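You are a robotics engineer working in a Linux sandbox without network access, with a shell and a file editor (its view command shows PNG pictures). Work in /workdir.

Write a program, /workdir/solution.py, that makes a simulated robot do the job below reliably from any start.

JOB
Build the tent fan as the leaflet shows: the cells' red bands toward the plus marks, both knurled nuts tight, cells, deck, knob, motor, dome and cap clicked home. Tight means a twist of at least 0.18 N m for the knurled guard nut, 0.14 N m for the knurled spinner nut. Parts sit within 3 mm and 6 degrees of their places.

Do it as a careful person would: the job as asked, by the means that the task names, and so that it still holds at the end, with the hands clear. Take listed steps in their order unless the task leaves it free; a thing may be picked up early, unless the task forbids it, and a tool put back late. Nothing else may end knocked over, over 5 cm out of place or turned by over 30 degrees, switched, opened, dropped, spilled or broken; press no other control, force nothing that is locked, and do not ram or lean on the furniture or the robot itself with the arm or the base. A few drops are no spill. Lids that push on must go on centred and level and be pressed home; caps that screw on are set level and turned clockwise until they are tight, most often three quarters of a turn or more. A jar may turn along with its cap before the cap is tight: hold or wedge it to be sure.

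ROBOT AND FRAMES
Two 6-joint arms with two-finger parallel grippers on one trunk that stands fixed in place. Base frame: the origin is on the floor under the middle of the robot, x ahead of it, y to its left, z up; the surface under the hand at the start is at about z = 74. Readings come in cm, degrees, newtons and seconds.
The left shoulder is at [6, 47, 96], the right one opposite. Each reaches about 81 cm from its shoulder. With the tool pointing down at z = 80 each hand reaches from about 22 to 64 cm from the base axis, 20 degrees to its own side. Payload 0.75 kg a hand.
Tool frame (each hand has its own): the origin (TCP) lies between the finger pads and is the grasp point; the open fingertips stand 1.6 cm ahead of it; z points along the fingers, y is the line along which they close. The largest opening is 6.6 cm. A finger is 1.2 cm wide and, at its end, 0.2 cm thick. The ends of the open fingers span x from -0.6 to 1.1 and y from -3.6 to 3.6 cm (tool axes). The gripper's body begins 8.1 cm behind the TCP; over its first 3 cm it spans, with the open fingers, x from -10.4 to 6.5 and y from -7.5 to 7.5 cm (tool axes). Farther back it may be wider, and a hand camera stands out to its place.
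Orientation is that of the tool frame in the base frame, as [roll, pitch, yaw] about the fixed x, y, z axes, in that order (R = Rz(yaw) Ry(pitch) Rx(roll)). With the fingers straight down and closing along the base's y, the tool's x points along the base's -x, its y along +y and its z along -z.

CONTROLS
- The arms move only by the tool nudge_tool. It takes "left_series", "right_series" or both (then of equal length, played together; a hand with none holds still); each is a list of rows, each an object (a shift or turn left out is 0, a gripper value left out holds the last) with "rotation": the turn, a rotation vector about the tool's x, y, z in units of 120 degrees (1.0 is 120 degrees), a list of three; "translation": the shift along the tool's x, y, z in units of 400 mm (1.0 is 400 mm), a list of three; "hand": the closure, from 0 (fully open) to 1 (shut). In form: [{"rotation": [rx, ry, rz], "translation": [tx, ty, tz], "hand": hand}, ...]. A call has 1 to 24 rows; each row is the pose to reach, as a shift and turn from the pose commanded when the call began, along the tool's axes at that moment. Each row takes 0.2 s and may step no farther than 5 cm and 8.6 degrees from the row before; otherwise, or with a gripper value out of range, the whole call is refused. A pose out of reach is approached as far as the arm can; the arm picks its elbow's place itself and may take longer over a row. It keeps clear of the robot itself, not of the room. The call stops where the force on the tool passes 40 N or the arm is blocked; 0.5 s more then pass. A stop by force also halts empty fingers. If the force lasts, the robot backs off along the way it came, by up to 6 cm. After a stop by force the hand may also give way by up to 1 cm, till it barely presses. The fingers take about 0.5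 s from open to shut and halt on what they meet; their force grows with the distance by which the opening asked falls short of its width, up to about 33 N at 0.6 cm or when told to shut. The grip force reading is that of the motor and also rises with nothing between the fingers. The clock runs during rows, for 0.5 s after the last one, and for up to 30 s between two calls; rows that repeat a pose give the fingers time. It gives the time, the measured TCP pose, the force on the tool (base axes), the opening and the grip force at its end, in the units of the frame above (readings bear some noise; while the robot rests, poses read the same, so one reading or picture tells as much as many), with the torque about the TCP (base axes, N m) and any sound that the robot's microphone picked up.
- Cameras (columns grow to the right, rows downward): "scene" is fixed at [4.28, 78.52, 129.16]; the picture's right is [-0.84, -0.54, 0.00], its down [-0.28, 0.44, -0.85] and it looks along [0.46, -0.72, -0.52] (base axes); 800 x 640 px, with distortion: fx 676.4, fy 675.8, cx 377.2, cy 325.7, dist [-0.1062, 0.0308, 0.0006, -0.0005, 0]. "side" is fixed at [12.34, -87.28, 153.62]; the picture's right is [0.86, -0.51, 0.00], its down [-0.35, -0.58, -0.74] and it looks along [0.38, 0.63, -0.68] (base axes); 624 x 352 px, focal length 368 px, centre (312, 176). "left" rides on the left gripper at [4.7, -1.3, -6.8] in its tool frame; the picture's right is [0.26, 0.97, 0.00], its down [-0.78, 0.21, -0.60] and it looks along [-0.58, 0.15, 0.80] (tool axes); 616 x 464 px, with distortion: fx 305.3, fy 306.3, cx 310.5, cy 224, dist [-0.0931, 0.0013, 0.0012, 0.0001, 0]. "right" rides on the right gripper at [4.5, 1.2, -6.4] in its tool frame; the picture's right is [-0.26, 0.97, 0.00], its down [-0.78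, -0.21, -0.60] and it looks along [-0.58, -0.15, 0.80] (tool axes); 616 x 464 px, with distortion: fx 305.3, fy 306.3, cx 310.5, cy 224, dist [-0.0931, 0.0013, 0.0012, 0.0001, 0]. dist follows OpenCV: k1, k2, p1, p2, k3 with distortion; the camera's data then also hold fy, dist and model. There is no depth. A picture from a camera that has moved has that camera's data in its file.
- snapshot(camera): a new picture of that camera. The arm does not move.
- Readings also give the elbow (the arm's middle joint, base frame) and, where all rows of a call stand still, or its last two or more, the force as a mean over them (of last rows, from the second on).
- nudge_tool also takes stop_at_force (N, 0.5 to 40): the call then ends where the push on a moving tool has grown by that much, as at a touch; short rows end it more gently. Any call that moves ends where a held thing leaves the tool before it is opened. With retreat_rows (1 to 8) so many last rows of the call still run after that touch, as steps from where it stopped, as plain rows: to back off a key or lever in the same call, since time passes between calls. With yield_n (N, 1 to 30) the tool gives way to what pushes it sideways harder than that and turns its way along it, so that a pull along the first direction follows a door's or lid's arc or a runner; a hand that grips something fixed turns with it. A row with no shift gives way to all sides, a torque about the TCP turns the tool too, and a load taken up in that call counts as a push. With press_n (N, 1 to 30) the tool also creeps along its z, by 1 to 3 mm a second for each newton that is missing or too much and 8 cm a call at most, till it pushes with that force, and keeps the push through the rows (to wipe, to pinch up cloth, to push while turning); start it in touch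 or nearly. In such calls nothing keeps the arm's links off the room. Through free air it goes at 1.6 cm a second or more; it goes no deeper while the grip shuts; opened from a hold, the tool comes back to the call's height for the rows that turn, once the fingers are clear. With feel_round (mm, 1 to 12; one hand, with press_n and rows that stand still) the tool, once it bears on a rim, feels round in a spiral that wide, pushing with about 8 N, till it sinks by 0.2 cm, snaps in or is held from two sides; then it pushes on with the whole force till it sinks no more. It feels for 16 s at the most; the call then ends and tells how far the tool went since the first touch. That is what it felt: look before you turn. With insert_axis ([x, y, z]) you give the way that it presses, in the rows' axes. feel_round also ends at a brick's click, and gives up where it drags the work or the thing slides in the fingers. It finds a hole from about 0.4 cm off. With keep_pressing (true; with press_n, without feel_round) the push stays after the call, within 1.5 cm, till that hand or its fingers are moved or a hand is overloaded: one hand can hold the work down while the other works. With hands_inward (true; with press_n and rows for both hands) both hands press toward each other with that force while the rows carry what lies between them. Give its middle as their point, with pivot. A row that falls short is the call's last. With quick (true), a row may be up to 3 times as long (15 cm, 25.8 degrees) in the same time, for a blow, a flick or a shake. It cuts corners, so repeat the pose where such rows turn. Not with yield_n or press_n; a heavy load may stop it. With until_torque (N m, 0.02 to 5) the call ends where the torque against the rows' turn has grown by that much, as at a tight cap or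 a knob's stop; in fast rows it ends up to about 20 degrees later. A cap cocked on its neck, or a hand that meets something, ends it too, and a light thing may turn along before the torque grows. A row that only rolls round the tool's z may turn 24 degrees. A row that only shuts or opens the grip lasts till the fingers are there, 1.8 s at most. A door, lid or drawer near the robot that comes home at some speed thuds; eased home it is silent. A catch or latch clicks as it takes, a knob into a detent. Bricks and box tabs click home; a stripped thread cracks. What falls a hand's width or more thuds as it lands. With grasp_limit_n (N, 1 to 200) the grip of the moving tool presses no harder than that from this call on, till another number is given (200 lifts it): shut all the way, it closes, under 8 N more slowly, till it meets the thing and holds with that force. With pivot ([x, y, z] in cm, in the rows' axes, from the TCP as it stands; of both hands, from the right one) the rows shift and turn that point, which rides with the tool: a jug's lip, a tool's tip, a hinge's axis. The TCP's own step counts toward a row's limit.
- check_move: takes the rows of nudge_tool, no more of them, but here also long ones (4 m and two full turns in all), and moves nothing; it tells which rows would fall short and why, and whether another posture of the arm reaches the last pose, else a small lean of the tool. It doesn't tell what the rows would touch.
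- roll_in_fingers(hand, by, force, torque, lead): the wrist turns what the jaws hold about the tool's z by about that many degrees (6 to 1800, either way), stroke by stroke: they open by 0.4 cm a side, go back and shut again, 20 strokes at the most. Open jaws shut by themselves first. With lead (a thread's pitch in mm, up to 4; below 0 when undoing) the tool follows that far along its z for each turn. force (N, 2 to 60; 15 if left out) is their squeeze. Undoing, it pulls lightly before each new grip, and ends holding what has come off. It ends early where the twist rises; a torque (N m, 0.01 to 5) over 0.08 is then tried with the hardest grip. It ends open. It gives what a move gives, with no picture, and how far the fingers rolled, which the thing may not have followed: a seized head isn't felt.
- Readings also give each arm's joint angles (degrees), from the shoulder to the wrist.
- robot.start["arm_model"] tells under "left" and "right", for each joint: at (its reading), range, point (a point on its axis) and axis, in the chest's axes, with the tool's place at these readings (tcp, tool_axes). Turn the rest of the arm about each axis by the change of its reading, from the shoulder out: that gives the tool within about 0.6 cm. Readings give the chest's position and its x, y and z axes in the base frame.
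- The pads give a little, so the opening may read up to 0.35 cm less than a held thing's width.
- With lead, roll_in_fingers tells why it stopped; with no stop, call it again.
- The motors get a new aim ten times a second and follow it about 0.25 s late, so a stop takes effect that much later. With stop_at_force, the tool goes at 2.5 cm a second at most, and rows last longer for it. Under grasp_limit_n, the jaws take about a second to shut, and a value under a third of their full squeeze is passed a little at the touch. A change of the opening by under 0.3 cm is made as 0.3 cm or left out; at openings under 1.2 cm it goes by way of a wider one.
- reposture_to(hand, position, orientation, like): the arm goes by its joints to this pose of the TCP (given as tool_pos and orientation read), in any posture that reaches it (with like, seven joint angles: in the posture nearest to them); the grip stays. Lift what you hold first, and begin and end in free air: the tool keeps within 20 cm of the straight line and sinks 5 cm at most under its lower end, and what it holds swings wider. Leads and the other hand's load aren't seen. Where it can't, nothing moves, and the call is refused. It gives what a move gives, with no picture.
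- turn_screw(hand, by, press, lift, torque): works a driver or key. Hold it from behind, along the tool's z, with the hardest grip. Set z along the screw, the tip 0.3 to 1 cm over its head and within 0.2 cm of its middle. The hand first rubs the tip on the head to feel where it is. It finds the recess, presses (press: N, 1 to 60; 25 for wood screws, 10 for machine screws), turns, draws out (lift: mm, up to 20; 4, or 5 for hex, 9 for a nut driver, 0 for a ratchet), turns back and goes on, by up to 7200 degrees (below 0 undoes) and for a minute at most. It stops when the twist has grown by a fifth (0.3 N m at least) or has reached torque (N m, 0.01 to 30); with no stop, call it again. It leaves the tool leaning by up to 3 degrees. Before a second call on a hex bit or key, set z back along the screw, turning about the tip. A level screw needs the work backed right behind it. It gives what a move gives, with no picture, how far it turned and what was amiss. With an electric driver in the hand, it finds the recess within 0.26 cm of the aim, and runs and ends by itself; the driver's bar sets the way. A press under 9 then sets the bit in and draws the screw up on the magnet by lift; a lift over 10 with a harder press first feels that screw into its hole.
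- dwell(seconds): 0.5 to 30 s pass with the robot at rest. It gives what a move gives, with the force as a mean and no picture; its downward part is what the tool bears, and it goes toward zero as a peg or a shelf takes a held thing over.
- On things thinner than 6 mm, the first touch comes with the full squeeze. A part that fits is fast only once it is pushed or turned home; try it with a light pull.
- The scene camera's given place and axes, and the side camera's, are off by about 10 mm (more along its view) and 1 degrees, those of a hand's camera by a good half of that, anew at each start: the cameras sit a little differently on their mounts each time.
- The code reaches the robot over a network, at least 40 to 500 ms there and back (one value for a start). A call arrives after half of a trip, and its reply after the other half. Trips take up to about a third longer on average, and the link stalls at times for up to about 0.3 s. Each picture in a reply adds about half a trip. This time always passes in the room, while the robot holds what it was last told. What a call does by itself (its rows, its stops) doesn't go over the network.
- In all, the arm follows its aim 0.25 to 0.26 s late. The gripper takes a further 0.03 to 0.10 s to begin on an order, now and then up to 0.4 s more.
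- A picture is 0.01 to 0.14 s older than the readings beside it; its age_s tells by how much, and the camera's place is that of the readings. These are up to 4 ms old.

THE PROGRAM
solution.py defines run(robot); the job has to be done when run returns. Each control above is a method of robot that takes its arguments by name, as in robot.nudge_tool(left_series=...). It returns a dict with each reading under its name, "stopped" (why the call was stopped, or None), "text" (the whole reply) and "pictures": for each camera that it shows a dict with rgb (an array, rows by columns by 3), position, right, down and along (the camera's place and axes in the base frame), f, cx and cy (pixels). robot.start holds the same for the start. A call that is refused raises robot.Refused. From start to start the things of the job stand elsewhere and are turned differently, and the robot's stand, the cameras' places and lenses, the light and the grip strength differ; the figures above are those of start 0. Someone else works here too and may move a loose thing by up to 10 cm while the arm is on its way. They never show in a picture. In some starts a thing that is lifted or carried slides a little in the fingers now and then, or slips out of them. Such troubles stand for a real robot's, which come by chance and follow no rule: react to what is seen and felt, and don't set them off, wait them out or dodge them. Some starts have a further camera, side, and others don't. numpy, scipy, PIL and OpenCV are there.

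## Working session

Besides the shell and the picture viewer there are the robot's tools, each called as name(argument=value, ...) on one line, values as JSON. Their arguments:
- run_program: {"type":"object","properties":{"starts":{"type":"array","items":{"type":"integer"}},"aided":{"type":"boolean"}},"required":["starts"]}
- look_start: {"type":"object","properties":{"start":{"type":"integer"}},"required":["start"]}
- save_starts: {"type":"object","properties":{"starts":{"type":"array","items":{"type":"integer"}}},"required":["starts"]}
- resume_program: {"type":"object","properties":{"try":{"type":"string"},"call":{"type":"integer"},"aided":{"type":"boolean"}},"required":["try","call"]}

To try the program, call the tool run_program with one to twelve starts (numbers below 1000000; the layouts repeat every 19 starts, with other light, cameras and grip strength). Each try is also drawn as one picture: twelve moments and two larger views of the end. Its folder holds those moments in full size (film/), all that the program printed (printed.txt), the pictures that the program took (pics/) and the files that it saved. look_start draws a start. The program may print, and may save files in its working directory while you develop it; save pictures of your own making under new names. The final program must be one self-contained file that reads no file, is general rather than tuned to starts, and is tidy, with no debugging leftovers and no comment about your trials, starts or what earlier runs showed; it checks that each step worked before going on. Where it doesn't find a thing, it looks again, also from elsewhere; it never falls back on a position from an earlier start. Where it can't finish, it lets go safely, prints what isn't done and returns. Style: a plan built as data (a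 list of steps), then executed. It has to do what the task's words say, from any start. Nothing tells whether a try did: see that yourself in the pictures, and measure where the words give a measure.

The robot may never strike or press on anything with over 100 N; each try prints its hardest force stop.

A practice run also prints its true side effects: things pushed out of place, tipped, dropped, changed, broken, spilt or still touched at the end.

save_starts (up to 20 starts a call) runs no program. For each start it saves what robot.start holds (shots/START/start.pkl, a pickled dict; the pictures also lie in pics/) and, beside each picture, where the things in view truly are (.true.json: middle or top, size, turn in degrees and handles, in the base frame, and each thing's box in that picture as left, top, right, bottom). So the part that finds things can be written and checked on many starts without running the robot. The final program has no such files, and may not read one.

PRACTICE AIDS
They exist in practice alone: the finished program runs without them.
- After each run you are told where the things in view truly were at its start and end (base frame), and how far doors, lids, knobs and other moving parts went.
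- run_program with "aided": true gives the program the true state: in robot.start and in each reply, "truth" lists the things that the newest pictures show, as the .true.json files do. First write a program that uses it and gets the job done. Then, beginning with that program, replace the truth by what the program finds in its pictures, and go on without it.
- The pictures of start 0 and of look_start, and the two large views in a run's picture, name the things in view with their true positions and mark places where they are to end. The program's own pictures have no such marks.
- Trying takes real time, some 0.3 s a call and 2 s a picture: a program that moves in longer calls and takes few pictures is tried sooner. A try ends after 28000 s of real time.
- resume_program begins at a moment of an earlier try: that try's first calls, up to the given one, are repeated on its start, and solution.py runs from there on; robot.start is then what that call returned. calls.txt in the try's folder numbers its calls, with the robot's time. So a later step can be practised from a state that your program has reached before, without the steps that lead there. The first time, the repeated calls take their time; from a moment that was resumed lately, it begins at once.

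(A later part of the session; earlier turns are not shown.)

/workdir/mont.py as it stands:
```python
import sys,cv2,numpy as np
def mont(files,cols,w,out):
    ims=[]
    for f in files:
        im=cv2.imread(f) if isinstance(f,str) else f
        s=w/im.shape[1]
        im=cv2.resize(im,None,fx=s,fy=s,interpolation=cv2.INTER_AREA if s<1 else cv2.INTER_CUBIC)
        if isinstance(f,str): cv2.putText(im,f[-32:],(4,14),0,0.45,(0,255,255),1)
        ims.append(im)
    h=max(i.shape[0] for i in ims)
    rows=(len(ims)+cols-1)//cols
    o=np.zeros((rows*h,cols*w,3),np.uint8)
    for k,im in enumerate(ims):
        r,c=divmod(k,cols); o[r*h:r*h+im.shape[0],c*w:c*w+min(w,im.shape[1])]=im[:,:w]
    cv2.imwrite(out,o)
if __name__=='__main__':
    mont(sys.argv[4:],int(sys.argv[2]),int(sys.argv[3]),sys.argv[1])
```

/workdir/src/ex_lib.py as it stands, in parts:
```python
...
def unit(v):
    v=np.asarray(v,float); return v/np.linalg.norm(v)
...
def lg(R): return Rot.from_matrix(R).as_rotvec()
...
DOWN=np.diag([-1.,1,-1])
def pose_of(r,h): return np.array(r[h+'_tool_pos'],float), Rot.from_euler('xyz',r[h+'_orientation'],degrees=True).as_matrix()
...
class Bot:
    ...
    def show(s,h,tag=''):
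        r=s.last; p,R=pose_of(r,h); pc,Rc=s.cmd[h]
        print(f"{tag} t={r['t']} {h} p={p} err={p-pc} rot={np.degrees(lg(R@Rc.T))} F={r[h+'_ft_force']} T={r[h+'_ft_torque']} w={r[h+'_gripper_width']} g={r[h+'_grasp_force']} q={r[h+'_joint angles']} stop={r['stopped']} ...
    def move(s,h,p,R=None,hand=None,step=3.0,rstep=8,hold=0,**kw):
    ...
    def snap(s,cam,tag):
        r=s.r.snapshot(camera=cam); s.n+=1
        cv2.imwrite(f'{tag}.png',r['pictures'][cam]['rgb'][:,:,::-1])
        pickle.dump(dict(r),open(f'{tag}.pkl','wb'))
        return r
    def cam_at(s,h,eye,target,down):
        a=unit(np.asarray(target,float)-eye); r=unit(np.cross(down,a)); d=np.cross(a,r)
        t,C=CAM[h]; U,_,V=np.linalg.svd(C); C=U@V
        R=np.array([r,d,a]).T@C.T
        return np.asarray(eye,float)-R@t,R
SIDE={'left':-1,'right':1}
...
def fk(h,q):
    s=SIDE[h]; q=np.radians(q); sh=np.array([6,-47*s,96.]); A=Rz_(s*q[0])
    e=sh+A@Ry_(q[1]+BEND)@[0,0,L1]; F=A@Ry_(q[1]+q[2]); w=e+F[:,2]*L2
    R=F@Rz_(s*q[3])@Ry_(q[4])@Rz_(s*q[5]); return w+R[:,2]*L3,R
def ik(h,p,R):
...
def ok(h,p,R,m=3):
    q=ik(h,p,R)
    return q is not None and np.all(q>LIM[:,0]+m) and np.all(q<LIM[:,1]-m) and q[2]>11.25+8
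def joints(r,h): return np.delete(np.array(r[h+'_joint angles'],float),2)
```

```bash
cd /workdir; python3 - <<'E'
import sys; sys.path.insert(0,'/workdir/src')
from ex_lib import *
import glob
r=pickle.load(open('/workdir/runs/003_start0/leaf00.pkl','rb')); print(r.keys(), r['truth'][0] if 'truth' in r else '')
for f in [f'/workdir/shots/{k}/start.pkl' for k in range(5)]:
    r=pickle.load(open(f,'rb'))
    for h in ('left','right'):
        p,R=pose_of(r,h); q=joints(r,h); p2,R2=fk(h,q)
        print(h,p2-p,np.degrees(lg(R2@R.T)),ik(h,p,R)-q)
for k in range(19):
    r=pickle.load(open(f'/workdir/shots/{k}/start.pkl','rb'))
    o=[]
    for h in ('left','right'):
        p,R=pose_of(r,h); c=r['pictures'][h]
        o.append((R.T@(c['position']-p),R.T@c['along'],c['f'],c['cx'],c['cy'],c['dist'][0],c['rgb'].shape))
    print(k,*o[0],*o[1][:3],r['arm_model']['left']['point'][1],r['chest position'],[(n,c['rgb'].shape[:2]) for n,c in r['pictures'].items() if n[0]=='s'])
E
```

```text
dict_keys(['stopped', 'text', 'taken', 'truth', 'pictures']) {'name': 'tent fan base', 'centre': [48.9, -5.3, 75.5], 'size': [13.0, 13.0, 3.0], 'yaw': 173.0, 'tilt': 0, 'foot_top_z': [74.0, 77.0]}
left [-0.   -0.06 -0.02] [ 0.01  0.05 -0.1 ] [-0.03 -0.12  0.14 -0.04 -0.05  0.07]
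right [-0.01  0.05  0.02] [ 0.11 -0.02 -0.  ] [-0.03  0.    0.03 -0.06  0.07 -0.04]
left [-0.05 -0.03 -0.01] [-0.04  0.1  -0.12] [-0.02  0.01 -0.04 -0.11  0.01  0.07]
right [ 0.   -0.   -0.01] [0.04 0.04 0.02] [ 0.04 -0.02  0.01 -0.05 -0.01  0.07]
left [ 0.01 -0.02 -0.02] [-0.06  0.04 -0.09] [ 0.02 -0.03  0.01 -0.07  0.04  0.12]
right [-0.01 -0.04  0.02] [ 0.03  0.04 -0.  ] [ 0.05  0.06 -0.06 -0.05 -0.02  0.05]
left [ 0.05 -0.02 -0.  ] [-0.1   0.05  0.  ] [ 0.07 -0.1   0.13 -0.11 -0.02  0.07]
right [-0.01 -0.04  0.06] [ 0.02  0.08 -0.  ] [ 0.05  0.05  0.03 -0.08 -0.1   0.03]
left [-0.   -0.   -0.04] [ 0.01  0.14 -0.1 ] [ 0.03 -0.09  0.03 -0.07 -0.07  0.14]
right [-0.04  0.03  0.  ] [0.01 0.03 0.1 ] [-0.05 -0.02  0.04 -0.04 -0.03  0.04]
0 [ 4.74 -1.21 -6.64] [-0.58  0.15  0.8 ] 305.3 310.5 224.0 -0.0931 (464, 616, 3) [ 4.46  1.19 -6.43] [-0.58 -0.15  0.8 ] 305.3 [6.0, 47.0, 0.0] [-0.0, -0.01, 96.0] [('scene', (640, 800)), ('side', (352, 624))]
1 [ 4.76 -1.2  -6.63] [-0.58  0.15  0.8 ] 305.3 310.5 224.0 -0.0931 (464, 616, 3) [ 4.7   1.28 -6.77] [-0.58 -0.15  0.8 ] 305.3 [6.0, 47.0, 0.0] [-0.01, -0.0, 96.0] [('scene', (640, 800)), ('side', (352, 624))]
2 [ 4.75 -1.19 -6.66] [-0.58  0.15  0.8 ] 305.3 310.5 224.0 -0.0931 (464, 616, 3) [ 4.75  1.24 -6.81] [-0.58 -0.15  0.8 ] 305.3 [6.0, 47.0, 0.0] [0.01, 0.0, 96.01] [('scene', (640, 800)), ('side', (352, 624))]
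3 [ 4.74 -1.2  -6.64] [-0.58  0.15  0.8 ] 305.3 310.5 224.0 -0.0931 (464, 616, 3) [ 4.74  1.26 -6.84] [-0.58 -0.15  0.8 ] 305.3 [6.0, 47.0, 0.0] [0.01, 0.0, 96.01] [('scene', (640, 800)), ('side', (352, 624))]
4 [ 4.78 -1.18 -6.66] [-0.58  0.15  0.8 ] 305.3 310.5 224.0 -0.0931 (464, 616, 3) [ 4.77  1.24 -6.8 ] [-0.58 -0.15  0.8 ] 305.3 [6.0, 47.0, 0.0] [0.02, 0.0, 95.99] [('scene', (640, 800)), ('side', (352, 624))]
5 [ 4.75 -1.21 -6.67] [-0.58  0.15  0.8 ] 305.3 310.5 224.0 -0.0931 (464, 616, 3) [ 4.75  1.25 -6.83] [-0.58 -0.15  0.8 ] 305.3 [6.0, 47.0, 0.0] [-0.01, -0.0, 96.0] [('scene', (640, 800)), ('side', (352, 624))]
6 [ 4.76 -1.23 -6.65] [-0.58  0.15  0.8 ] 305.3 310.5 224.0 -0.0931 (464, 616, 3) [ 4.72  1.25 -6.8 ] [-0.58 -0.15  0.8 ] 305.3 [6.0, 47.0, 0.0] [-0.0, 0.01, 95.99] [('scene', (640, 800)), ('side', (352, 624))]
7 [ 4.76 -1.19 -6.63] [-0.58  0.15  0.8 ] 305.3 310.5 224.0 -0.0931 (464, 616, 3) [ 4.69  1.22 -6.71] [-0.58 -0.15  0.8 ] 305.3 [6.0, 47.0, 0.0] [0.01, -0.01, 96.01] [('scene', (640, 800)), ('side', (352, 624))]
8 [ 4.74 -1.22 -6.65] [-0.58  0.15  0.8 ] 305.3 310.5 224.0 -0.0931 (464, 616, 3) [ 4.73  1.25 -6.77] [-0.58 -0.15  0.8 ] 305.3 [6.0, 47.0, 0.0] [-0.0, -0.0, 96.0] [('scene', (640, 800)), ('side', (352, 624))]
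9 [ 4.76 -1.2  -6.65] [-0.58  0.15  0.8 ] 305.3 310.5 224.0 -0.0931 (464, 616, 3) [ 4.74  1.26 -6.82] [-0.58 -0.15  0.8 ] 305.3 [6.0, 47.0, 0.0] [0.0, 0.01, 95.99] [('scene', (640, 800)), ('side', (352, 624))]
10 [ 4.77 -1.24 -6.66] [-0.58  0.15  0.8 ] 305.3 310.5 224.0 -0.0931 (464, 616, 3) [ 4.73  1.26 -6.8 ] [-0.58 -0.15  0.8 ] 305.3 [6.0, 47.0, 0.0] [-0.01, -0.01, 95.99] [('scene', (640, 800)), ('side', (352, 624))]
11 [ 4.75 -1.19 -6.65] [-0.58  0.15  0.8 ] 305.3 310.5 224.0 -0.0931 (464, 616, 3) [ 4.73  1.27 -6.81] [-0.58 -0.15  0.8 ] 305.3 [6.0, 47.0, 0.0] [0.02, -0.01, 96.0] [('scene', (640, 800)), ('side', (352, 624))]
12 [ 4.76 -1.2  -6.62] [-0.58  0.15  0.8 ] 305.3 310.5 224.0 -0.0931 (464, 616, 3) [ 4.7   1.26 -6.81] [-0.58 -0.15  0.8 ] 305.3 [6.0, 47.0, 0.0] [0.01, -0.01, 95.99] [('scene', (640, 800)), ('side', (352, 624))]
13 [ 4.75 -1.18 -6.65] [-0.58  0.15  0.8 ] 305.3 310.5 224.0 -0.0931 (464, 616, 3) [ 4.73  1.28 -6.8 ] [-0.58 -0.15  0.8 ] 305.3 [6.0, 47.0, 0.0] [-0.01, 0.01, 96.0] [('scene', (640, 800)), ('side', (352, 624))]
14 [ 4.77 -1.2  -6.66] [-0.58  0.15  0.8 ] 305.3 310.5 224.0 -0.0931 (464, 616, 3) [ 4.75  1.24 -6.79] [-0.58 -0.15  0.8 ] 305.3 [6.0, 47.0, 0.0] [0.0, -0.01, 95.99] [('scene', (640, 800)), ('side', (352, 624))]
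15 [ 4.79 -1.21 -6.65] [-0.58  0.15  0.8 ] 305.3 310.5 224.0 -0.0931 (464, 616, 3) [ 4.74  1.24 -6.81] [-0.58 -0.15  0.8 ] 305.3 [6.0, 47.0, 0.0] [-0.02, -0.01, 96.01] [('scene', (640, 800)), ('side', (352, 624))]
16 [ 4.73 -1.2  -6.64] [-0.58  0.15  0.8 ] 305.3 310.5 224.0 -0.0931 (464, 616, 3) [ 4.73  1.27 -6.81] [-0.58 -0.15  0.8 ] 305.3 [6.0, 47.0, 0.0] [0.02, 0.01, 95.99] [('scene', (640, 800)), ('side', (352, 624))]
17 [ 4.75 -1.16 -6.62] [-0.58  0.15  0.8 ] 305.3 310.5 224.0 -0.0931 (464, 616, 3) [ 4.72  1.25 -6.83] [-0.58 -0.15  0.8 ] 305.3 [6.0, 47.0, 0.0] [-0.01, -0.0, 95.99] [('scene', (640, 800)), ('side', (352, 624))]
18 [ 4.71 -1.19 -6.64] [-0.58  0.15  0.8 ] 305.3 310.5 224.0 -0.0931 (464, 616, 3) [ 4.76  1.28 -6.79] [-0.58 -0.15  0.8 ] 305.3 [6.0, 47.0, 0.0] [-0.01, 0.01, 96.0] [('scene', (640, 800)), ('side', (352, 624))]
```

```bash
cd /workdir; cat >> src/ex_lib.py <<'E'
def play(s,h,poses,hand=None,**kw):
    i=0
    while i<len(poses):
        chunk=poses[i:i+20]; i+=20
        p0,R0=s.cmd[h]
        rows=[dict(translation=list(R0.T@(p-p0)/40),rotation=list(np.degrees(lg(R0.T@R))/120)) for p,R in chunk]
        if hand is not None:
            for r in rows: r['hand']=hand
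        s.last=s.r.nudge_tool(**{h+'_series':rows},**kw)
        s.cmd[h]=chunk[-1]
        if s.last['stopped']:
            print('STOPPED',s.last['stopped']); break
    return s.last
Bot.play=play
def jmove(s,h,p,R,lift=0,hand=None):
    q0=ik(h,*s.cmd[h]); q1=ik(h,p,R); n=1
    while True:
        P=[fk(h,q0+(q1-q0)*i/n) for i in range(n+1)]
        P=[(a+[0,0,lift*math.sin(math.pi*i/n)],b) for i,(a,b) in enumerate(P)]
        if all(np.linalg.norm(a[0]-b[0])<4 and np.degrees(np.linalg.norm(lg(a[1].T@b[1])))<8.2 for a,b in zip(P,P[1:])): break
        n+=1
    return s.play(h,P[1:],hand)
Bot.jmove=jmove
BODY=np.array([[x,y,z] for x in(-10.4,6.5) for y in(-7.5,7.5) for z in(-8.1,-14)]+[[0,3.6,1.6],[0,-3.6,1.6],[6,0,-5.5]])
def view(s,h,eye,target,zmin=79,extra=None,v=0.0):
    eye=np.asarray(eye,float); a=unit(target-eye); best=None; q0=ik(h,*s.cmd[h])
    e1=unit(np.cross(a,[0.01,1,0.02])); e2=np.cross(a,e1)
    for ang in range(0,360,10):
        d=e1*math.cos(math.radians(ang))+e2*math.sin(math.radians(ang))
        p,R=s.cam_at(h,eye,eye+a+d*v,d)
        if not ok(h,p,R,6): continue
        B=p+BODY@R.T
        if B[:,2].min()<zmin or (extra and not extra(B)): continue
        q=ik(h,p,R)
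        if q[4]<15 or abs(q[3])>100: continue
        c=np.abs(q-q0).sum()*0.1+(np.degrees(np.arccos(-R[2,2])) if not extra else 0)
        if best is None or c<best[0]: best=(c,p,R)
    return best and best[1:]
Bot.view=view
E
cat src/ex_lib.py > solution.py; cat >> solution.py <<'E'
def run(robot):
    b=Bot(robot); h='right'
    BL=np.array([71.4,3.2,73.8]); ex=unit([-3.1,-41.7,0]); ey=unit([15,-1.2,26]); n=np.cross(ex,ey); n=n*np.sign(-n[0])
    b.move(h,[45,-18,100])
    k=0
    for v,us in [(22,(5,13,21,29,37)),(13.5,(37,29,21,13,5)),(5,(5,13,23,35))]:
        for u in us:
            c=BL+ex*u+ey*v; k+=1
            for dist in (11,12,13,15,17,19):
                look=unit(-n+np.array([0.1,0.008*(25-u),0.15]))
                pr=b.view(h,c-look*dist,c,78,lambda B:((B-BL)@n).min()>2.5)
                if pr: break
            if not pr: print('none',u,v); continue
            b.jmove(h,*pr); b.show(h,f'{u},{v} {dist}')
            r=b.snap(h,f'leaf{k:02d}')
    b.jmove(h,[45,-18,100],DOWN)
E
```

```text
(no output)
```

run_program(starts=[0])

```text
start 0: the program ran to its end; ended at 24 s after 28 calls; force stops 0; side effects: none; picture: runs/004_start0/film.png
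truly, at the start (base frame, cm): tent fan base middle [48.9, -5.3, 75.5], turned 173.0 degrees; speed board middle [31.8, -26.1, 75.6], turned 35.0 degrees; lamp sleeve middle [32.1, 27.3, 75.4], turned -17.0 degrees; rear guard bowl middle [67.5, 27.8, 75.9], turned -94.0 degrees; propeller middle [58.6, -38.3, 75.2], turned 93.0 degrees; red-banded cell middle [40.0, 46.0, 74.9], turned -164.0 degrees; red-banded cell middle [33.2, 14.8, 74.9], turned 26.0 degrees; red-banded cell middle [40.2, 8.1, 74.9], turned -46.0 degrees; red-banded cell middle [31.8, 4.8, 74.9], turned -137.0 degrees; motor deck middle [51.5, 10.5, 74.9], turned -90.0 degrees; speed knob middle [59.9, -15.3, 74.7], turned -37.0 degrees; fan motor middle [44.1, 29.3, 75.6], turned 135.0 degrees; knurled guard nut middle [51.1, -23.2, 74.6], turned 59.0 degrees; knurled spinner nut middle [45.9, -35.5, 74.8], turned 30.0 degrees; domed guard middle [48.1, -58.6, 76.1], turned 72.0 degrees; hub cap middle [42.9, -27.6, 74.7], turned 50.0 degrees
truly, at the end (base frame, cm): tent fan base middle [48.9, -5.3, 75.5], turned 173.0 degrees; speed board middle [31.8, -26.1, 75.6], turned 35.0 degrees; lamp sleeve middle [32.1, 27.3, 75.4], turned -17.0 degrees; rear guard bowl middle [67.5, 27.8, 75.9], turned -94.0 degrees; propeller middle [58.6, -38.3, 75.2], turned 93.0 degrees; red-banded cell middle [40.0, 46.0, 74.9], turned -164.0 degrees; red-banded cell middle [33.2, 14.8, 74.9], turned 26.0 degrees; red-banded cell middle [40.2, 8.1, 74.9], turned -46.0 degrees; red-banded cell middle [31.8, 4.8, 74.9], turned -137.0 degrees; motor deck middle [51.5, 10.5, 74.9], turned -90.0 degrees; speed knob middle [59.9, -15.3, 74.7], turned -37.0 degrees; fan motor middle [44.1, 29.3, 75.6],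 turned 135.0 degrees; knurled guard nut middle [51.1, -23.2, 74.6], turned 59.0 degrees; knurled spinner nut middle [45.9, -35.5, 74.8], turned 30.0 degrees; domed guard middle [48.1, -58.6, 76.1], turned 72.0 degrees; hub cap middle [42.9, -27.6, 74.7], turned 50.0 degrees
0.12] w=6.59 g=0.1 q=[23.5, 62.3, 0.0, 36.0, 64.8, 17.9, 21.2] stop=None
21,22 13 t=6.1 right p=[ 76.35 -18.88  92.39] err=[ 0.3  -0.51 -2.16] rot=[ 0.35  1.88 -0.88] F=[12.2, 2.2, -5.4] T=[0.04, -0.1, -0.08] w=6.59 g=0.1 q=[17.0, 59.3, 0.0, 42.3, 56.9, 22.4, 18.7] stop=None
29,22 13 t=7.1 right p=[ 75.82 -26.47  92.59] err=[ 0.35 -0.43 -1.94] rot=[ 0.57  1.53 -0.83] F=[12.5, 1.5, -4.1] T=[0.02, -0.08, -0.1] w=6.59 g=0.1 q=[11.1, 52.0, 0.0, 52.4, 50.8, 25.6, 13.2] stop=None
37,22 13 t=8.2 right p=[ 75.09 -34.09  92.4 ] err=[ 0.18 -0.37 -2.1 ] rot=[ 1.07  1.62 -0.67] F=[12.5, 0.6, -2.5] T=[0.0, -0.11, -0.1] w=6.59 g=0.1 q=[5.2, 47.7, 0.0, 57.3, 41.6, 29.8, 11.1] stop=None
37,13.5 12 t=10.7 right p=[ 71.39 -33.35  86.55] err=[-0.18  0.29 -0.23] rot=[0.91 0.56 0.2 ] F=[-11.2, -3.1, 0.4] T=[0.09, -0.1, 0.04] w=6.59 g=0.1 q=[17.8, 55.8, 0.0, 43.5, -25.0, 55.8, 14.5] stop=None
29,13.5 13 t=11.8 right p=[ 70.75 -25.23  86.91] err=[-0.45  0.57 -0.22] rot=[0.16 0.71 0.29] F=[-13.3, -5.8, 0.4] T=[0.02, -0.16, 0.09] w=6.59 g=0.2 q=[23.0, 59.2, 0.0, 35.7, -18.2, 57.3, 19.2] stop=None
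21,13.5 13 t=13.3 right p=[ 71.64 -17.93  87.13] err=[-0.14  0.16 -0.01] rot=[-0.2   0.33 -0.03] F=[4.6, 2.5, 1.5] T=[-0.11, 0.1, -0.01] w=6.59 g=0.1 q=[23.5, 60.6, 0.0, 35.4, 2.0, 43.8, 28.9] stop=None
13,13.5 13 t=15.2 right p=[ 72.42 -10.27  87.48] err=[0.04 0.11 0.3 ] rot=[0.05 0.04 0.27] F=[0.3, 0.2, 2.4] T=[-0.07, 0.09, 0.08] w=6.59 g=0.1 q=[25.1, 63.9, 0.0, 40.3, 48.5, 20.0, 18.9] stop=None
5,13.5 19 t=16.5 right p=[67.1  -3.03 87.1 ] err=[-0.28  0.24 -2.12] rot=[-0.74  1.55  0.5 ] F=[10.6, 4.5, -5.8] T=[0.0, 0.1, 0.07] w=6.59 g=0.0 q=[32.6, 61.6, 0.0, 45.2, 46.9, 16.4, 22.8] stop=None
5,5 19 t=17.7 right p=[62.94 -3.08 79.96] err=[-0.19 -0.12 -1.88] rot=[-0.48  1.71 -0.12] F=[11.3, 6.3, -5.8] T=[-0.01, 0.13, 0.02] w=6.59 g=0.1 q=[36.1, 61.6, 0.0, 52.8, 21.0, 16.1, 32.9] stop=None
13,5 17 t=18.8 right p=[ 64.44 -10.34  79.42] err=[ 0.07 -0.14 -1.74] rot=[ 0.08  1.19 -0.63] F=[10.4, 5.0, -5.7] T=[0.12, -0.15, -0.06] w=6.59 g=0.0 q=[31.2, 56.7, 0.0, 61.2, 10.2, 17.4, 33.8] stop=None
23,5 13 t=20.3 right p=[ 67.11 -19.52  79.69] err=[-0.28  0.17 -0.09] rot=[ 0.69  0.51 -0.25] F=[-10.0, -6.1, 1.6] T=[0.14, -0.07, 0.06] w=6.59 g=0.0 q=[27.2, 57.2, 0.0, 54.2, -16.8, 37.4, 32.6] stop=None
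35,5 13 t=21.6 right p=[ 66.09 -31.17  78.11] err=[-0.45  0.02 -1.65] rot=[-0.07  1.65 -0.49] F=[10.2, 2.9, -3.5] T=[0.0, 0.07, -0.06] w=6.59 g=0.0 q=[17.8, 49.2, 0.0, 73.4, -20.9, 27.9, 33.0] stop=None
```

```bash
cd /workdir; python3 -c "
import cv2
from mont import mont
import glob
F=sorted(glob.glob('runs/004_start0/leaf*.png')); print(F)
I=[cv2.imread(f)[::-1,::-1][40:400,130:490].copy() for f in F]
mont(I[:6],3,660,'tmp/m.png'); mont(I[6:],3,660,'tmp/m2.png')"
```

```text
['runs/004_start0/leaf02.png', 'runs/004_start0/leaf03.png', 'runs/004_start0/leaf04.png', 'runs/004_start0/leaf05.png', 'runs/004_start0/leaf06.png', 'runs/004_start0/leaf07.png', 'runs/004_start0/leaf08.png', 'runs/004_start0/leaf09.png', 'runs/004_start0/leaf10.png', 'runs/004_start0/leaf11.png', 'runs/004_start0/leaf12.png', 'runs/004_start0/leaf13.png', 'runs/004_start0/leaf14.png']
```

View /workdir/tmp/m.png

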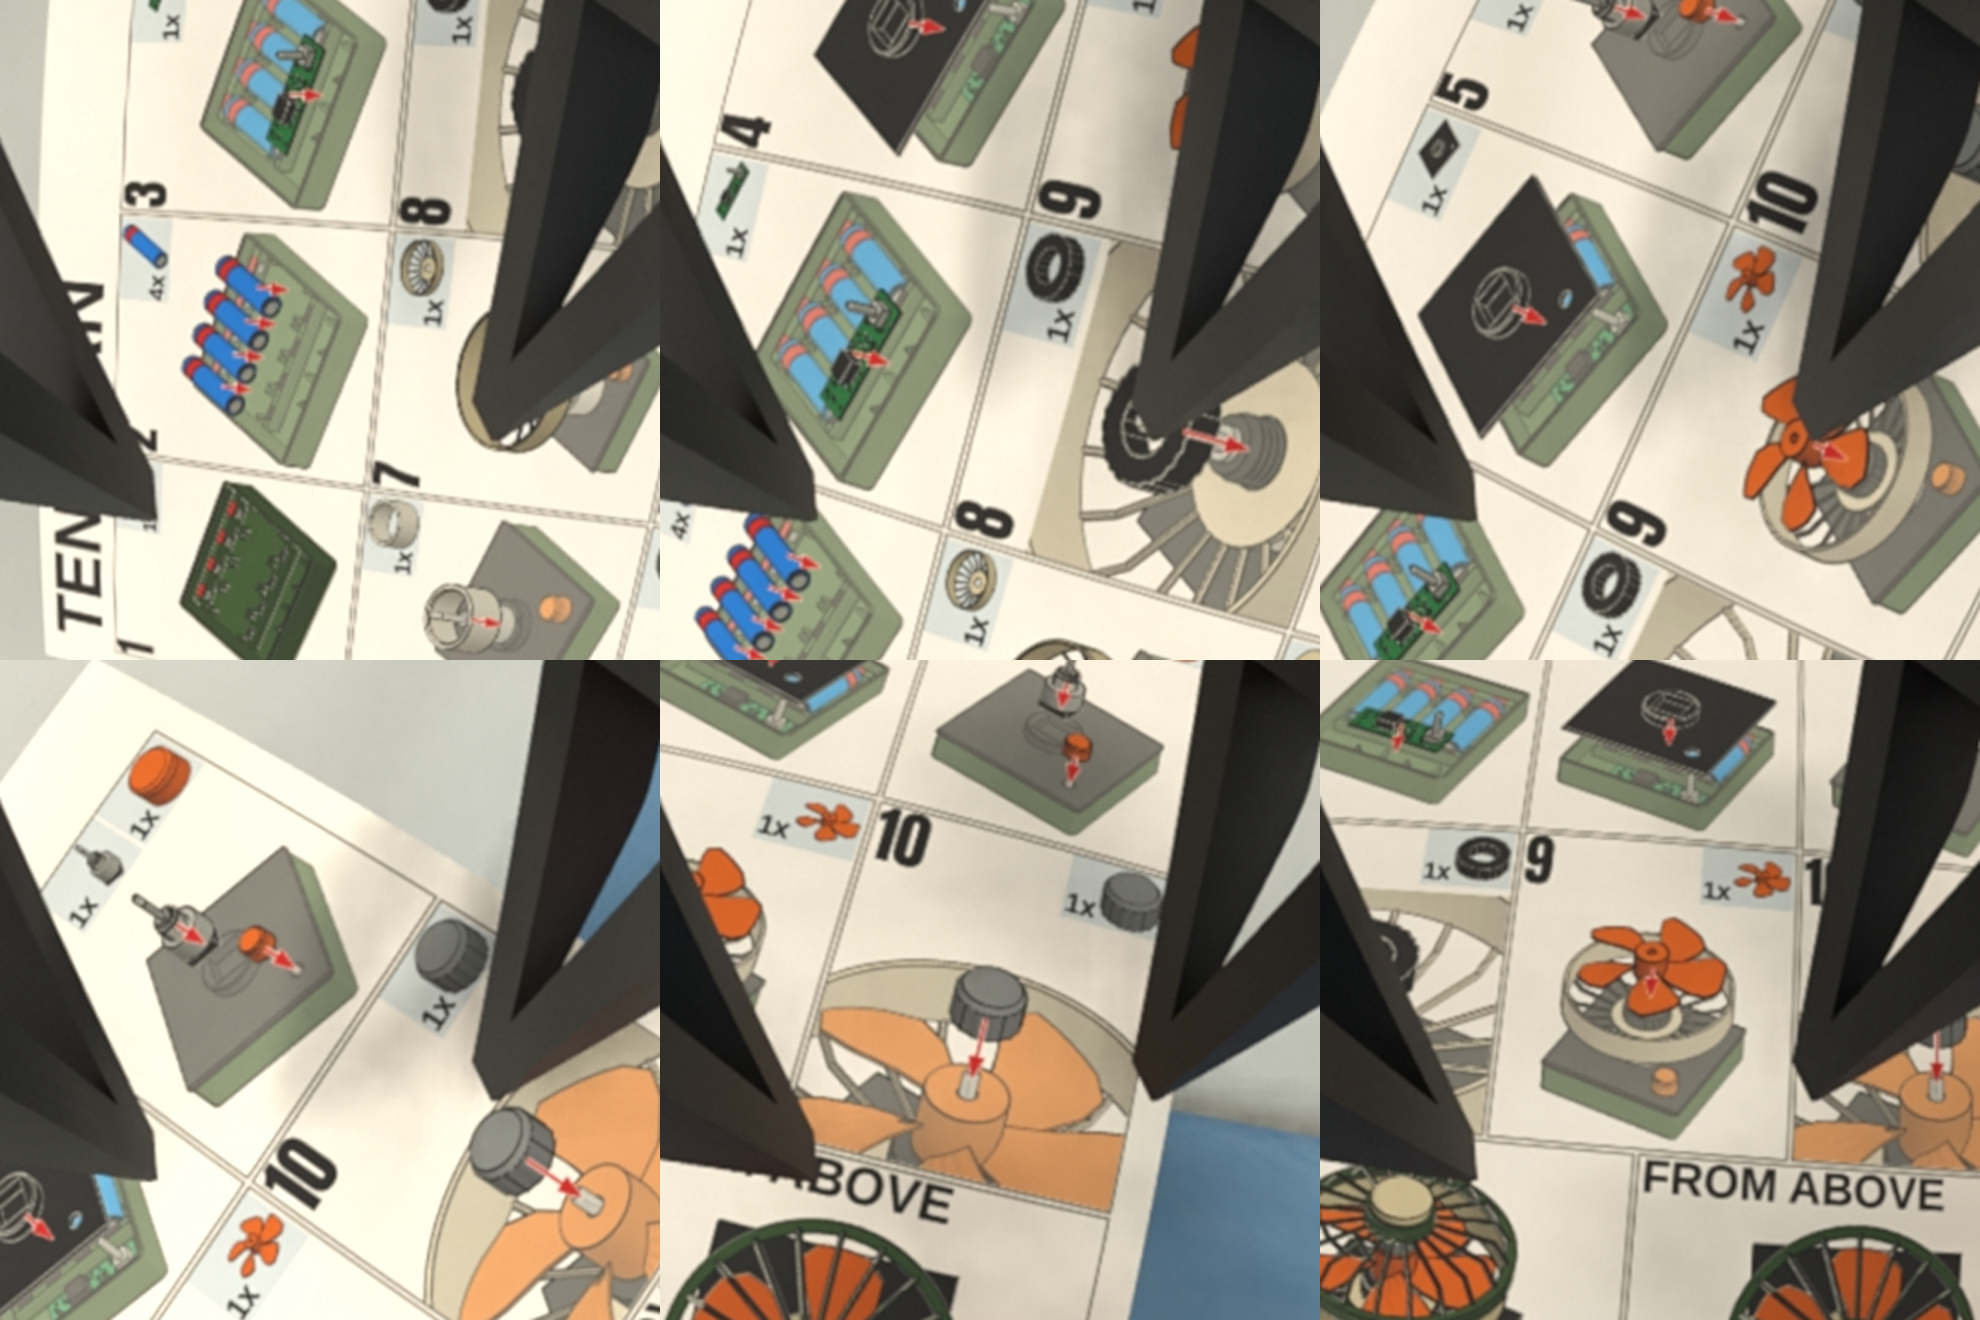

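View /workdir/tmp/m2.png

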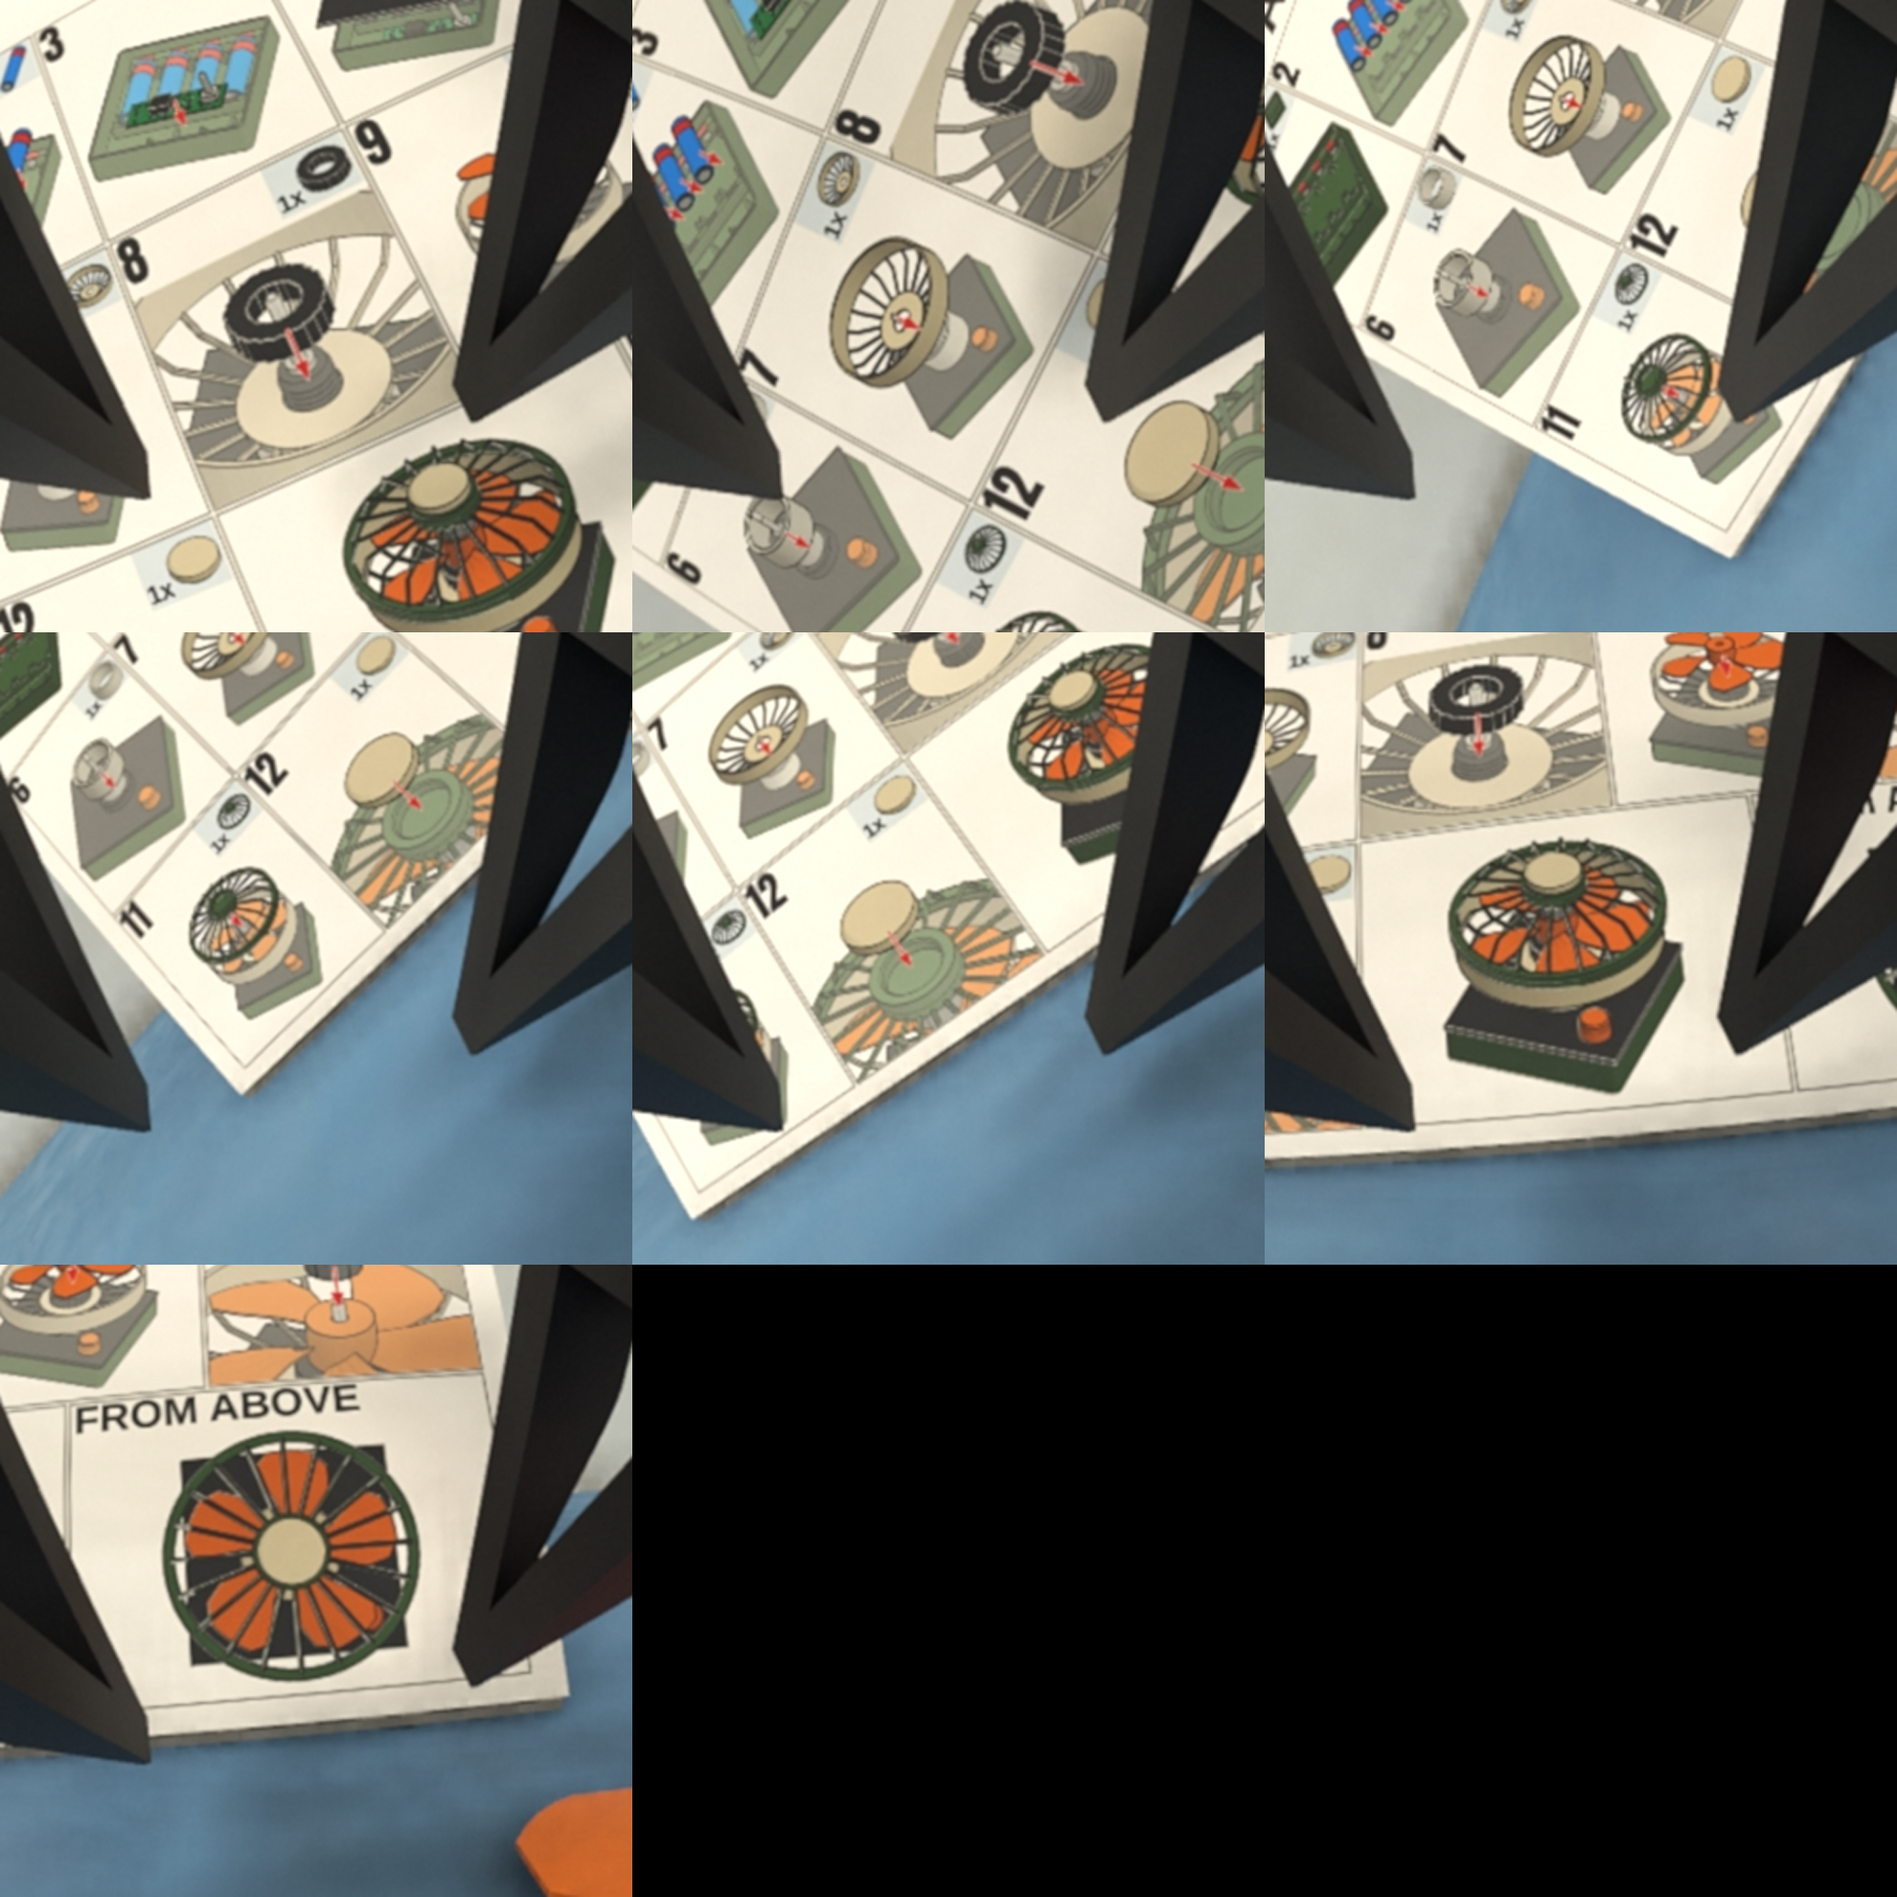

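```bash
cd /workdir; cat src/ex_lib.py > solution.py; cat >> solution.py <<'E'
def run(robot):
    b=Bot(robot)
    T={}
    for t in robot.start['truth']: T.setdefault(t['name'],t)
    def survey(h,name,views):
        c=np.array(T[name]['centre']); k=0
        sh=np.array([6,-47*SIDE[h]]); az0=math.degrees(math.atan2(c[1]-sh[1],c[0]-sh[0]))+180
        for az,el,dist in views:
            a=math.radians(az0+az); e=math.radians(el)
            eye=c+dist*np.array([math.cos(a)*math.cos(e),math.sin(a)*math.cos(e),math.sin(e)])
            pr=b.view(h,eye,c,T[name]['foot_top_z'][1]+1.8 if el>40 else 78.5,v=0.15)
            if not pr: print('none',name,az,el); continue
            b.jmove(h,*pr,lift=5); b.show(h,f'{name} {az} {el}')
            b.snap(h,name.replace(' ','_')+f'_{h}_{k}'); k+=1
    V=[(0,85,14),(-70,55,14),(0,55,14),(70,55,14),(0,30,15)]
    b.jmove('left',[25,30,100],DOWN)
    survey('right','tent fan base',[(az,el,d) for el,d in((85,19),(70,15),(50,18)) for az in (-120,-60,0,60,120)])
    for n in ['knurled guard nut','speed knob','hub cap','knurled spinner nut']: survey('right',n,V)
    for n in ['propeller','domed guard']: survey('right',n,[(a,e,d+4) for a,e,d in V])
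    b.jmove('right',[25,-30,100],DOWN,lift=5)
    survey('left','tent fan base',[(az,el,d) for el,d in((70,15),(50,18)) for az in (-60,0,60)])
    for n in ['speed board','red-banded cell','fan motor','lamp sleeve']: survey('left',n,V+[(-130,55,14),(130,55,14)])
    for n in ['motor deck','rear guard bowl']: survey('left',n,[(a,e,d+4) for a,e,d in V])
    b.jmove('left',[25,30,100],DOWN,lift=5)
E
```

```text
(no output)
```

run_program(starts=[12], aided=true)

```text
start 12: the program ran to its end; ended at 280 s after 173 calls; force stops 0; side effects: none; picture: runs/005_start12/film.png
truly, at the start (base frame, cm): tent fan base middle [41.9, -2.1, 75.5], turned -8.0 degrees; speed board middle [27.6, 18.7, 75.6], turned 25.0 degrees; lamp sleeve middle [31.7, 44.8, 75.4], turned -116.0 degrees; rear guard bowl middle [63.4, 43.5, 75.9], turned 95.0 degrees; propeller middle [44.6, -26.0, 75.2], turned 155.0 degrees; red-banded cell middle [27.5, 32.3, 74.9], turned -159.0 degrees; red-banded cell middle [30.6, 9.3, 74.9], turned -69.0 degrees; red-banded cell middle [41.1, 24.6, 74.9], turned -31.0 degrees; red-banded cell middle [38.9, 10.3, 74.9], turned 61.0 degrees; motor deck middle [55.8, 14.0, 74.9], turned 1.0 degrees; speed knob middle [52.3, 2.4, 74.7], turned 171.0 degrees; fan motor middle [53.6, 27.2, 75.6], turned -31.0 degrees; knurled guard nut middle [56.5, -6.5, 74.6], turned 51.0 degrees; knurled spinner nut middle [32.5, -28.1, 74.8], turned -92.0 degrees; domed guard middle [45.6, -47.0, 76.1], turned 147.0 degrees; hub cap middle [60.3, -18.8, 74.7], turned -172.0 degrees
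truly, at the end (base frame, cm): tent fan base middle [41.9, -2.1, 75.5], turned -8.0 degrees; speed board middle [27.6, 18.7, 75.6], turned 25.0 degrees; lamp sleeve middle [31.7, 44.8, 75.4], turned -116.0 degrees; rear guard bowl middle [63.4, 43.5, 75.9], turned 95.0 degrees; propeller middle [44.6, -26.0, 75.2], turned 155.0 degrees; red-banded cell middle [27.5, 32.3, 74.9], turned -159.0 degrees; red-banded cell middle [30.6, 9.3, 74.9], turned -69.0 degrees; red-banded cell middle [41.1, 24.6, 74.9], turned -31.0 degrees; red-banded cell middle [38.9, 10.3, 74.9], turned 61.0 degrees; motor deck middle [55.8, 14.0, 74.9], turned 1.0 degrees; speed knob middle [52.3, 2.4, 74.7], turned 171.0 degrees; fan motor middle [53.6, 27.2, 75.6], turned -31.0 degrees; knurled guard nut middle [56.5, -6.5, 74.6], turned 51.0 degrees; knurled spinner nut middle [32.5, -28.1, 74.8], turned -92.0 degrees; domed guard middle [45.6, -47.0, 76.1], turned 147.0 degrees; hub cap middle [60.3, -18.8, 74.7], turned -172.0 degrees
ve -130 55 t=235.0 left p=[33.21 45.99 80.76] err=[-0.22 -0.45  0.07] rot=[-0.75 -0.13 -0.29] F=[-2.2, 0.2, 2.2] T=[0.0, 0.15, -0.04] w=6.6 g=0.0 q=[-1.7, 9.6, 0.0, 133.5, 7.9, 42.1, -157.5] stop=None
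lamp sleeve 130 55 t=242.8 left p=[33.35 42.5  80.93] err=[ 0.32 -0.33  0.23] rot=[-0.91 -0.54 -0.23] F=[1.2, 0.2, 2.8] T=[0.06, 0.13, -0.02] w=6.6 g=0.1 q=[11.9, 9.8, 0.0, 132.6, -5.3, 42.3, 125.2] stop=None
motor deck 0 85 t=245.5 left p=[54.04 15.34 84.43] err=[-0.32  0.07 -0.04] rot=[0.24 0.74 0.03] F=[-5.3, 3.0, 1.4] T=[0.09, 0.1, -0.07] w=6.6 g=0.1 q=[29.8, 34.7, 0.0, 87.5, 21.9, 28.7, 127.3] stop=None
motor deck -70 55 t=252.8 left p=[56.71 18.22 83.58] err=[-0.17 -0.33  0.11] rot=[-0.39  0.19  0.27] F=[-11.3, 4.8, 1.3] T=[-0.1, -0.1, 0.04] w=6.6 g=0.0 q=[27.3, 53.0, 0.0, 48.3, 6.8, 75.1, -95.9] stop=None
motor deck 0 55 t=255.3 left p=[51.74 16.57 82.41] err=[-0.17 -0.02 -1.06] rot=[0.3  1.09 0.03] F=[8.5, -5.4, -1.9] T=[0.0, 0.13, 0.02] w=6.6 g=0.1 q=[34.1, 43.9, 0.0, 67.9, -1.3, 62.4, -16.1] stop=None
motor deck 70 55 t=258.1 left p=[51.78 11.42 83.64] err=[-0.13  0.04  0.18] rot=[-0.12  0.54 -0.04] F=[-5.7, 5.5, 1.4] T=[0.06, 0.15, 0.05] w=6.6 g=0.0 q=[39.7, 51.0, 0.0, 52.0, -5.8, 72.3, 69.3] stop=None
motor deck 0 30 t=261.4 left p=[48.49 18.93 80.33] err=[-0.22 -0.22 -0.81] rot=[-0.   1.1 -0.6] F=[4.4, -2.6, -3.8] T=[0.02, 0.1, -0.07] w=6.6 g=0.1 q=[29.2, 29.9, 0.0, 107.1, 43.2, 16.0, -46.0] stop=None
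rear guard bowl 0 85 t=265.5 left p=[61.58 42.29 85.36] err=[-0.32 -0.4  -0.15] rot=[-1.13  0.43  0.24] F=[-6.9, 1.9, -0.2] T=[-0.15, -0.09, -0.07] w=6.6 g=0.1 q=[13.4, 36.9, 0.0, 80.6, -33.3, 49.0, -111.8] stop=None
rear guard bowl -70 55 t=267.9 left p=[61.54 47.7  84.28] err=[-0.39 -0.25 -0.19] rot=[-0.45  0.74 -0.47] F=[-8.6, -0.6, 0.2] T=[0.06, 0.19, -0.04] w=6.6 g=0.0 q=[-3.0, 43.6, 0.0, 65.1, 6.9, 65.5, -103.6] stop=None
rear guard bowl 0 55 t=270.6 left p=[58.64 43.68 83.96] err=[-0.1  -0.2  -0.51] rot=[-0.74  0.74 -0.21] F=[5.2, -0.3, 0.4] T=[-0.06, 0.18, 0.0] w=6.6 g=0.0 q=[3.0, 38.1, 0.0, 75.7, 1.8, 60.1, -14.9] stop=None
rear guard bowl 70 55 t=273.3 left p=[61.07 39.16 84.26] err=[-0.29 -0.12 -0.2 ] rot=[-0.7   0.71  0.18] F=[-8.6, 1.8, -0.3] T=[-0.03, 0.04, 0.03] w=6.6 g=0.1 q=[10.0, 45.2, 0.0, 61.9, -5.6, 68.9, 69.4] stop=None
rear guard bowl 0 30 t=276.8 left p=[54.52 43.3  81.23] err=[-0.13 -0.43 -0.93] rot=[-0.66  1.11  0.47] F=[5.9, -1.3, -4.0] T=[0.03, 0.08, 0.1] w=6.6 g=0.0 q=[9.2, 25.9, 0.0, 112.5, -48.9, 15.8, 21.2] stop=None
```

```bash
cd /workdir; ls runs/005_start12/*.png | xargs -n1 basename | tr '\n' ' '; python3 -c "
import cv2
from mont import mont
import glob
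F=['runs/005_start12/tent_fan_base_right_%d.png'%k for k in (2,6,7,10)]
mont(F,2,924,'tmp/m.png')"
```

```text
domed_guard_right_0.png domed_guard_right_1.png domed_guard_right_2.png domed_guard_right_3.png fan_motor_left_0.png fan_motor_left_1.png fan_motor_left_2.png fan_motor_left_3.png fan_motor_left_4.png fan_motor_left_5.png film.png hub_cap_right_0.png hub_cap_right_1.png hub_cap_right_2.png hub_cap_right_3.png knurled_guard_nut_right_0.png knurled_guard_nut_right_1.png knurled_guard_nut_right_2.png knurled_guard_nut_right_3.png knurled_spinner_nut_right_0.png knurled_spinner_nut_right_1.png knurled_spinner_nut_right_2.png knurled_spinner_nut_right_3.png lamp_sleeve_left_0.png lamp_sleeve_left_1.png lamp_sleeve_left_2.png lamp_sleeve_left_3.png lamp_sleeve_left_4.png lamp_sleeve_left_5.png motor_deck_left_0.png motor_deck_left_1.png motor_deck_left_2.png motor_deck_left_3.png motor_deck_left_4.png propeller_right_0.png propeller_right_1.png propeller_right_2.png propeller_right_3.png rear_guard_bowl_left_0.png rear_guard_bowl_left_1.png rear_guard_bowl_left_2.png rear_guard_bowl_left_3.png rear_guard_bowl_left_4.png red-banded_cell_left_0.png red-banded_cell_left_1.png red-banded_cell_left_2.png red-banded_cell_left_3.png red-banded_cell_left_4.png red-banded_cell_left_5.png speed_board_left_0.png speed_board_left_1.png speed_board_left_2.png speed_board_left_3.png speed_board_left_4.png speed_board_left_5.png speed_knob_right_0.png speed_knob_right_1.png speed_knob_right_2.png tent_fan_base_left_0.png tent_fan_base_left_1.png tent_fan_base_left_2.png tent_fan_base_left_3.png tent_fan_base_left_4.png tent_fan_base_left_5.png tent_fan_base_right_0.png tent_fan_base_right_1.png tent_fan_base_right_10.png tent_fan_base_right_11.png tent_fan_base_right_12.png tent_fan_base_right_13.png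 tent_fan_base_right_14.png tent_fan_base_right_2.png tent_fan_base_right_3.png tent_fan_base_right_4.png tent_fan_base_right_5.png tent_fan_base_right_6.png tent_fan_base_right_7.png tent_fan_base_right_8.png tent_fan_base_right_9.png 
```

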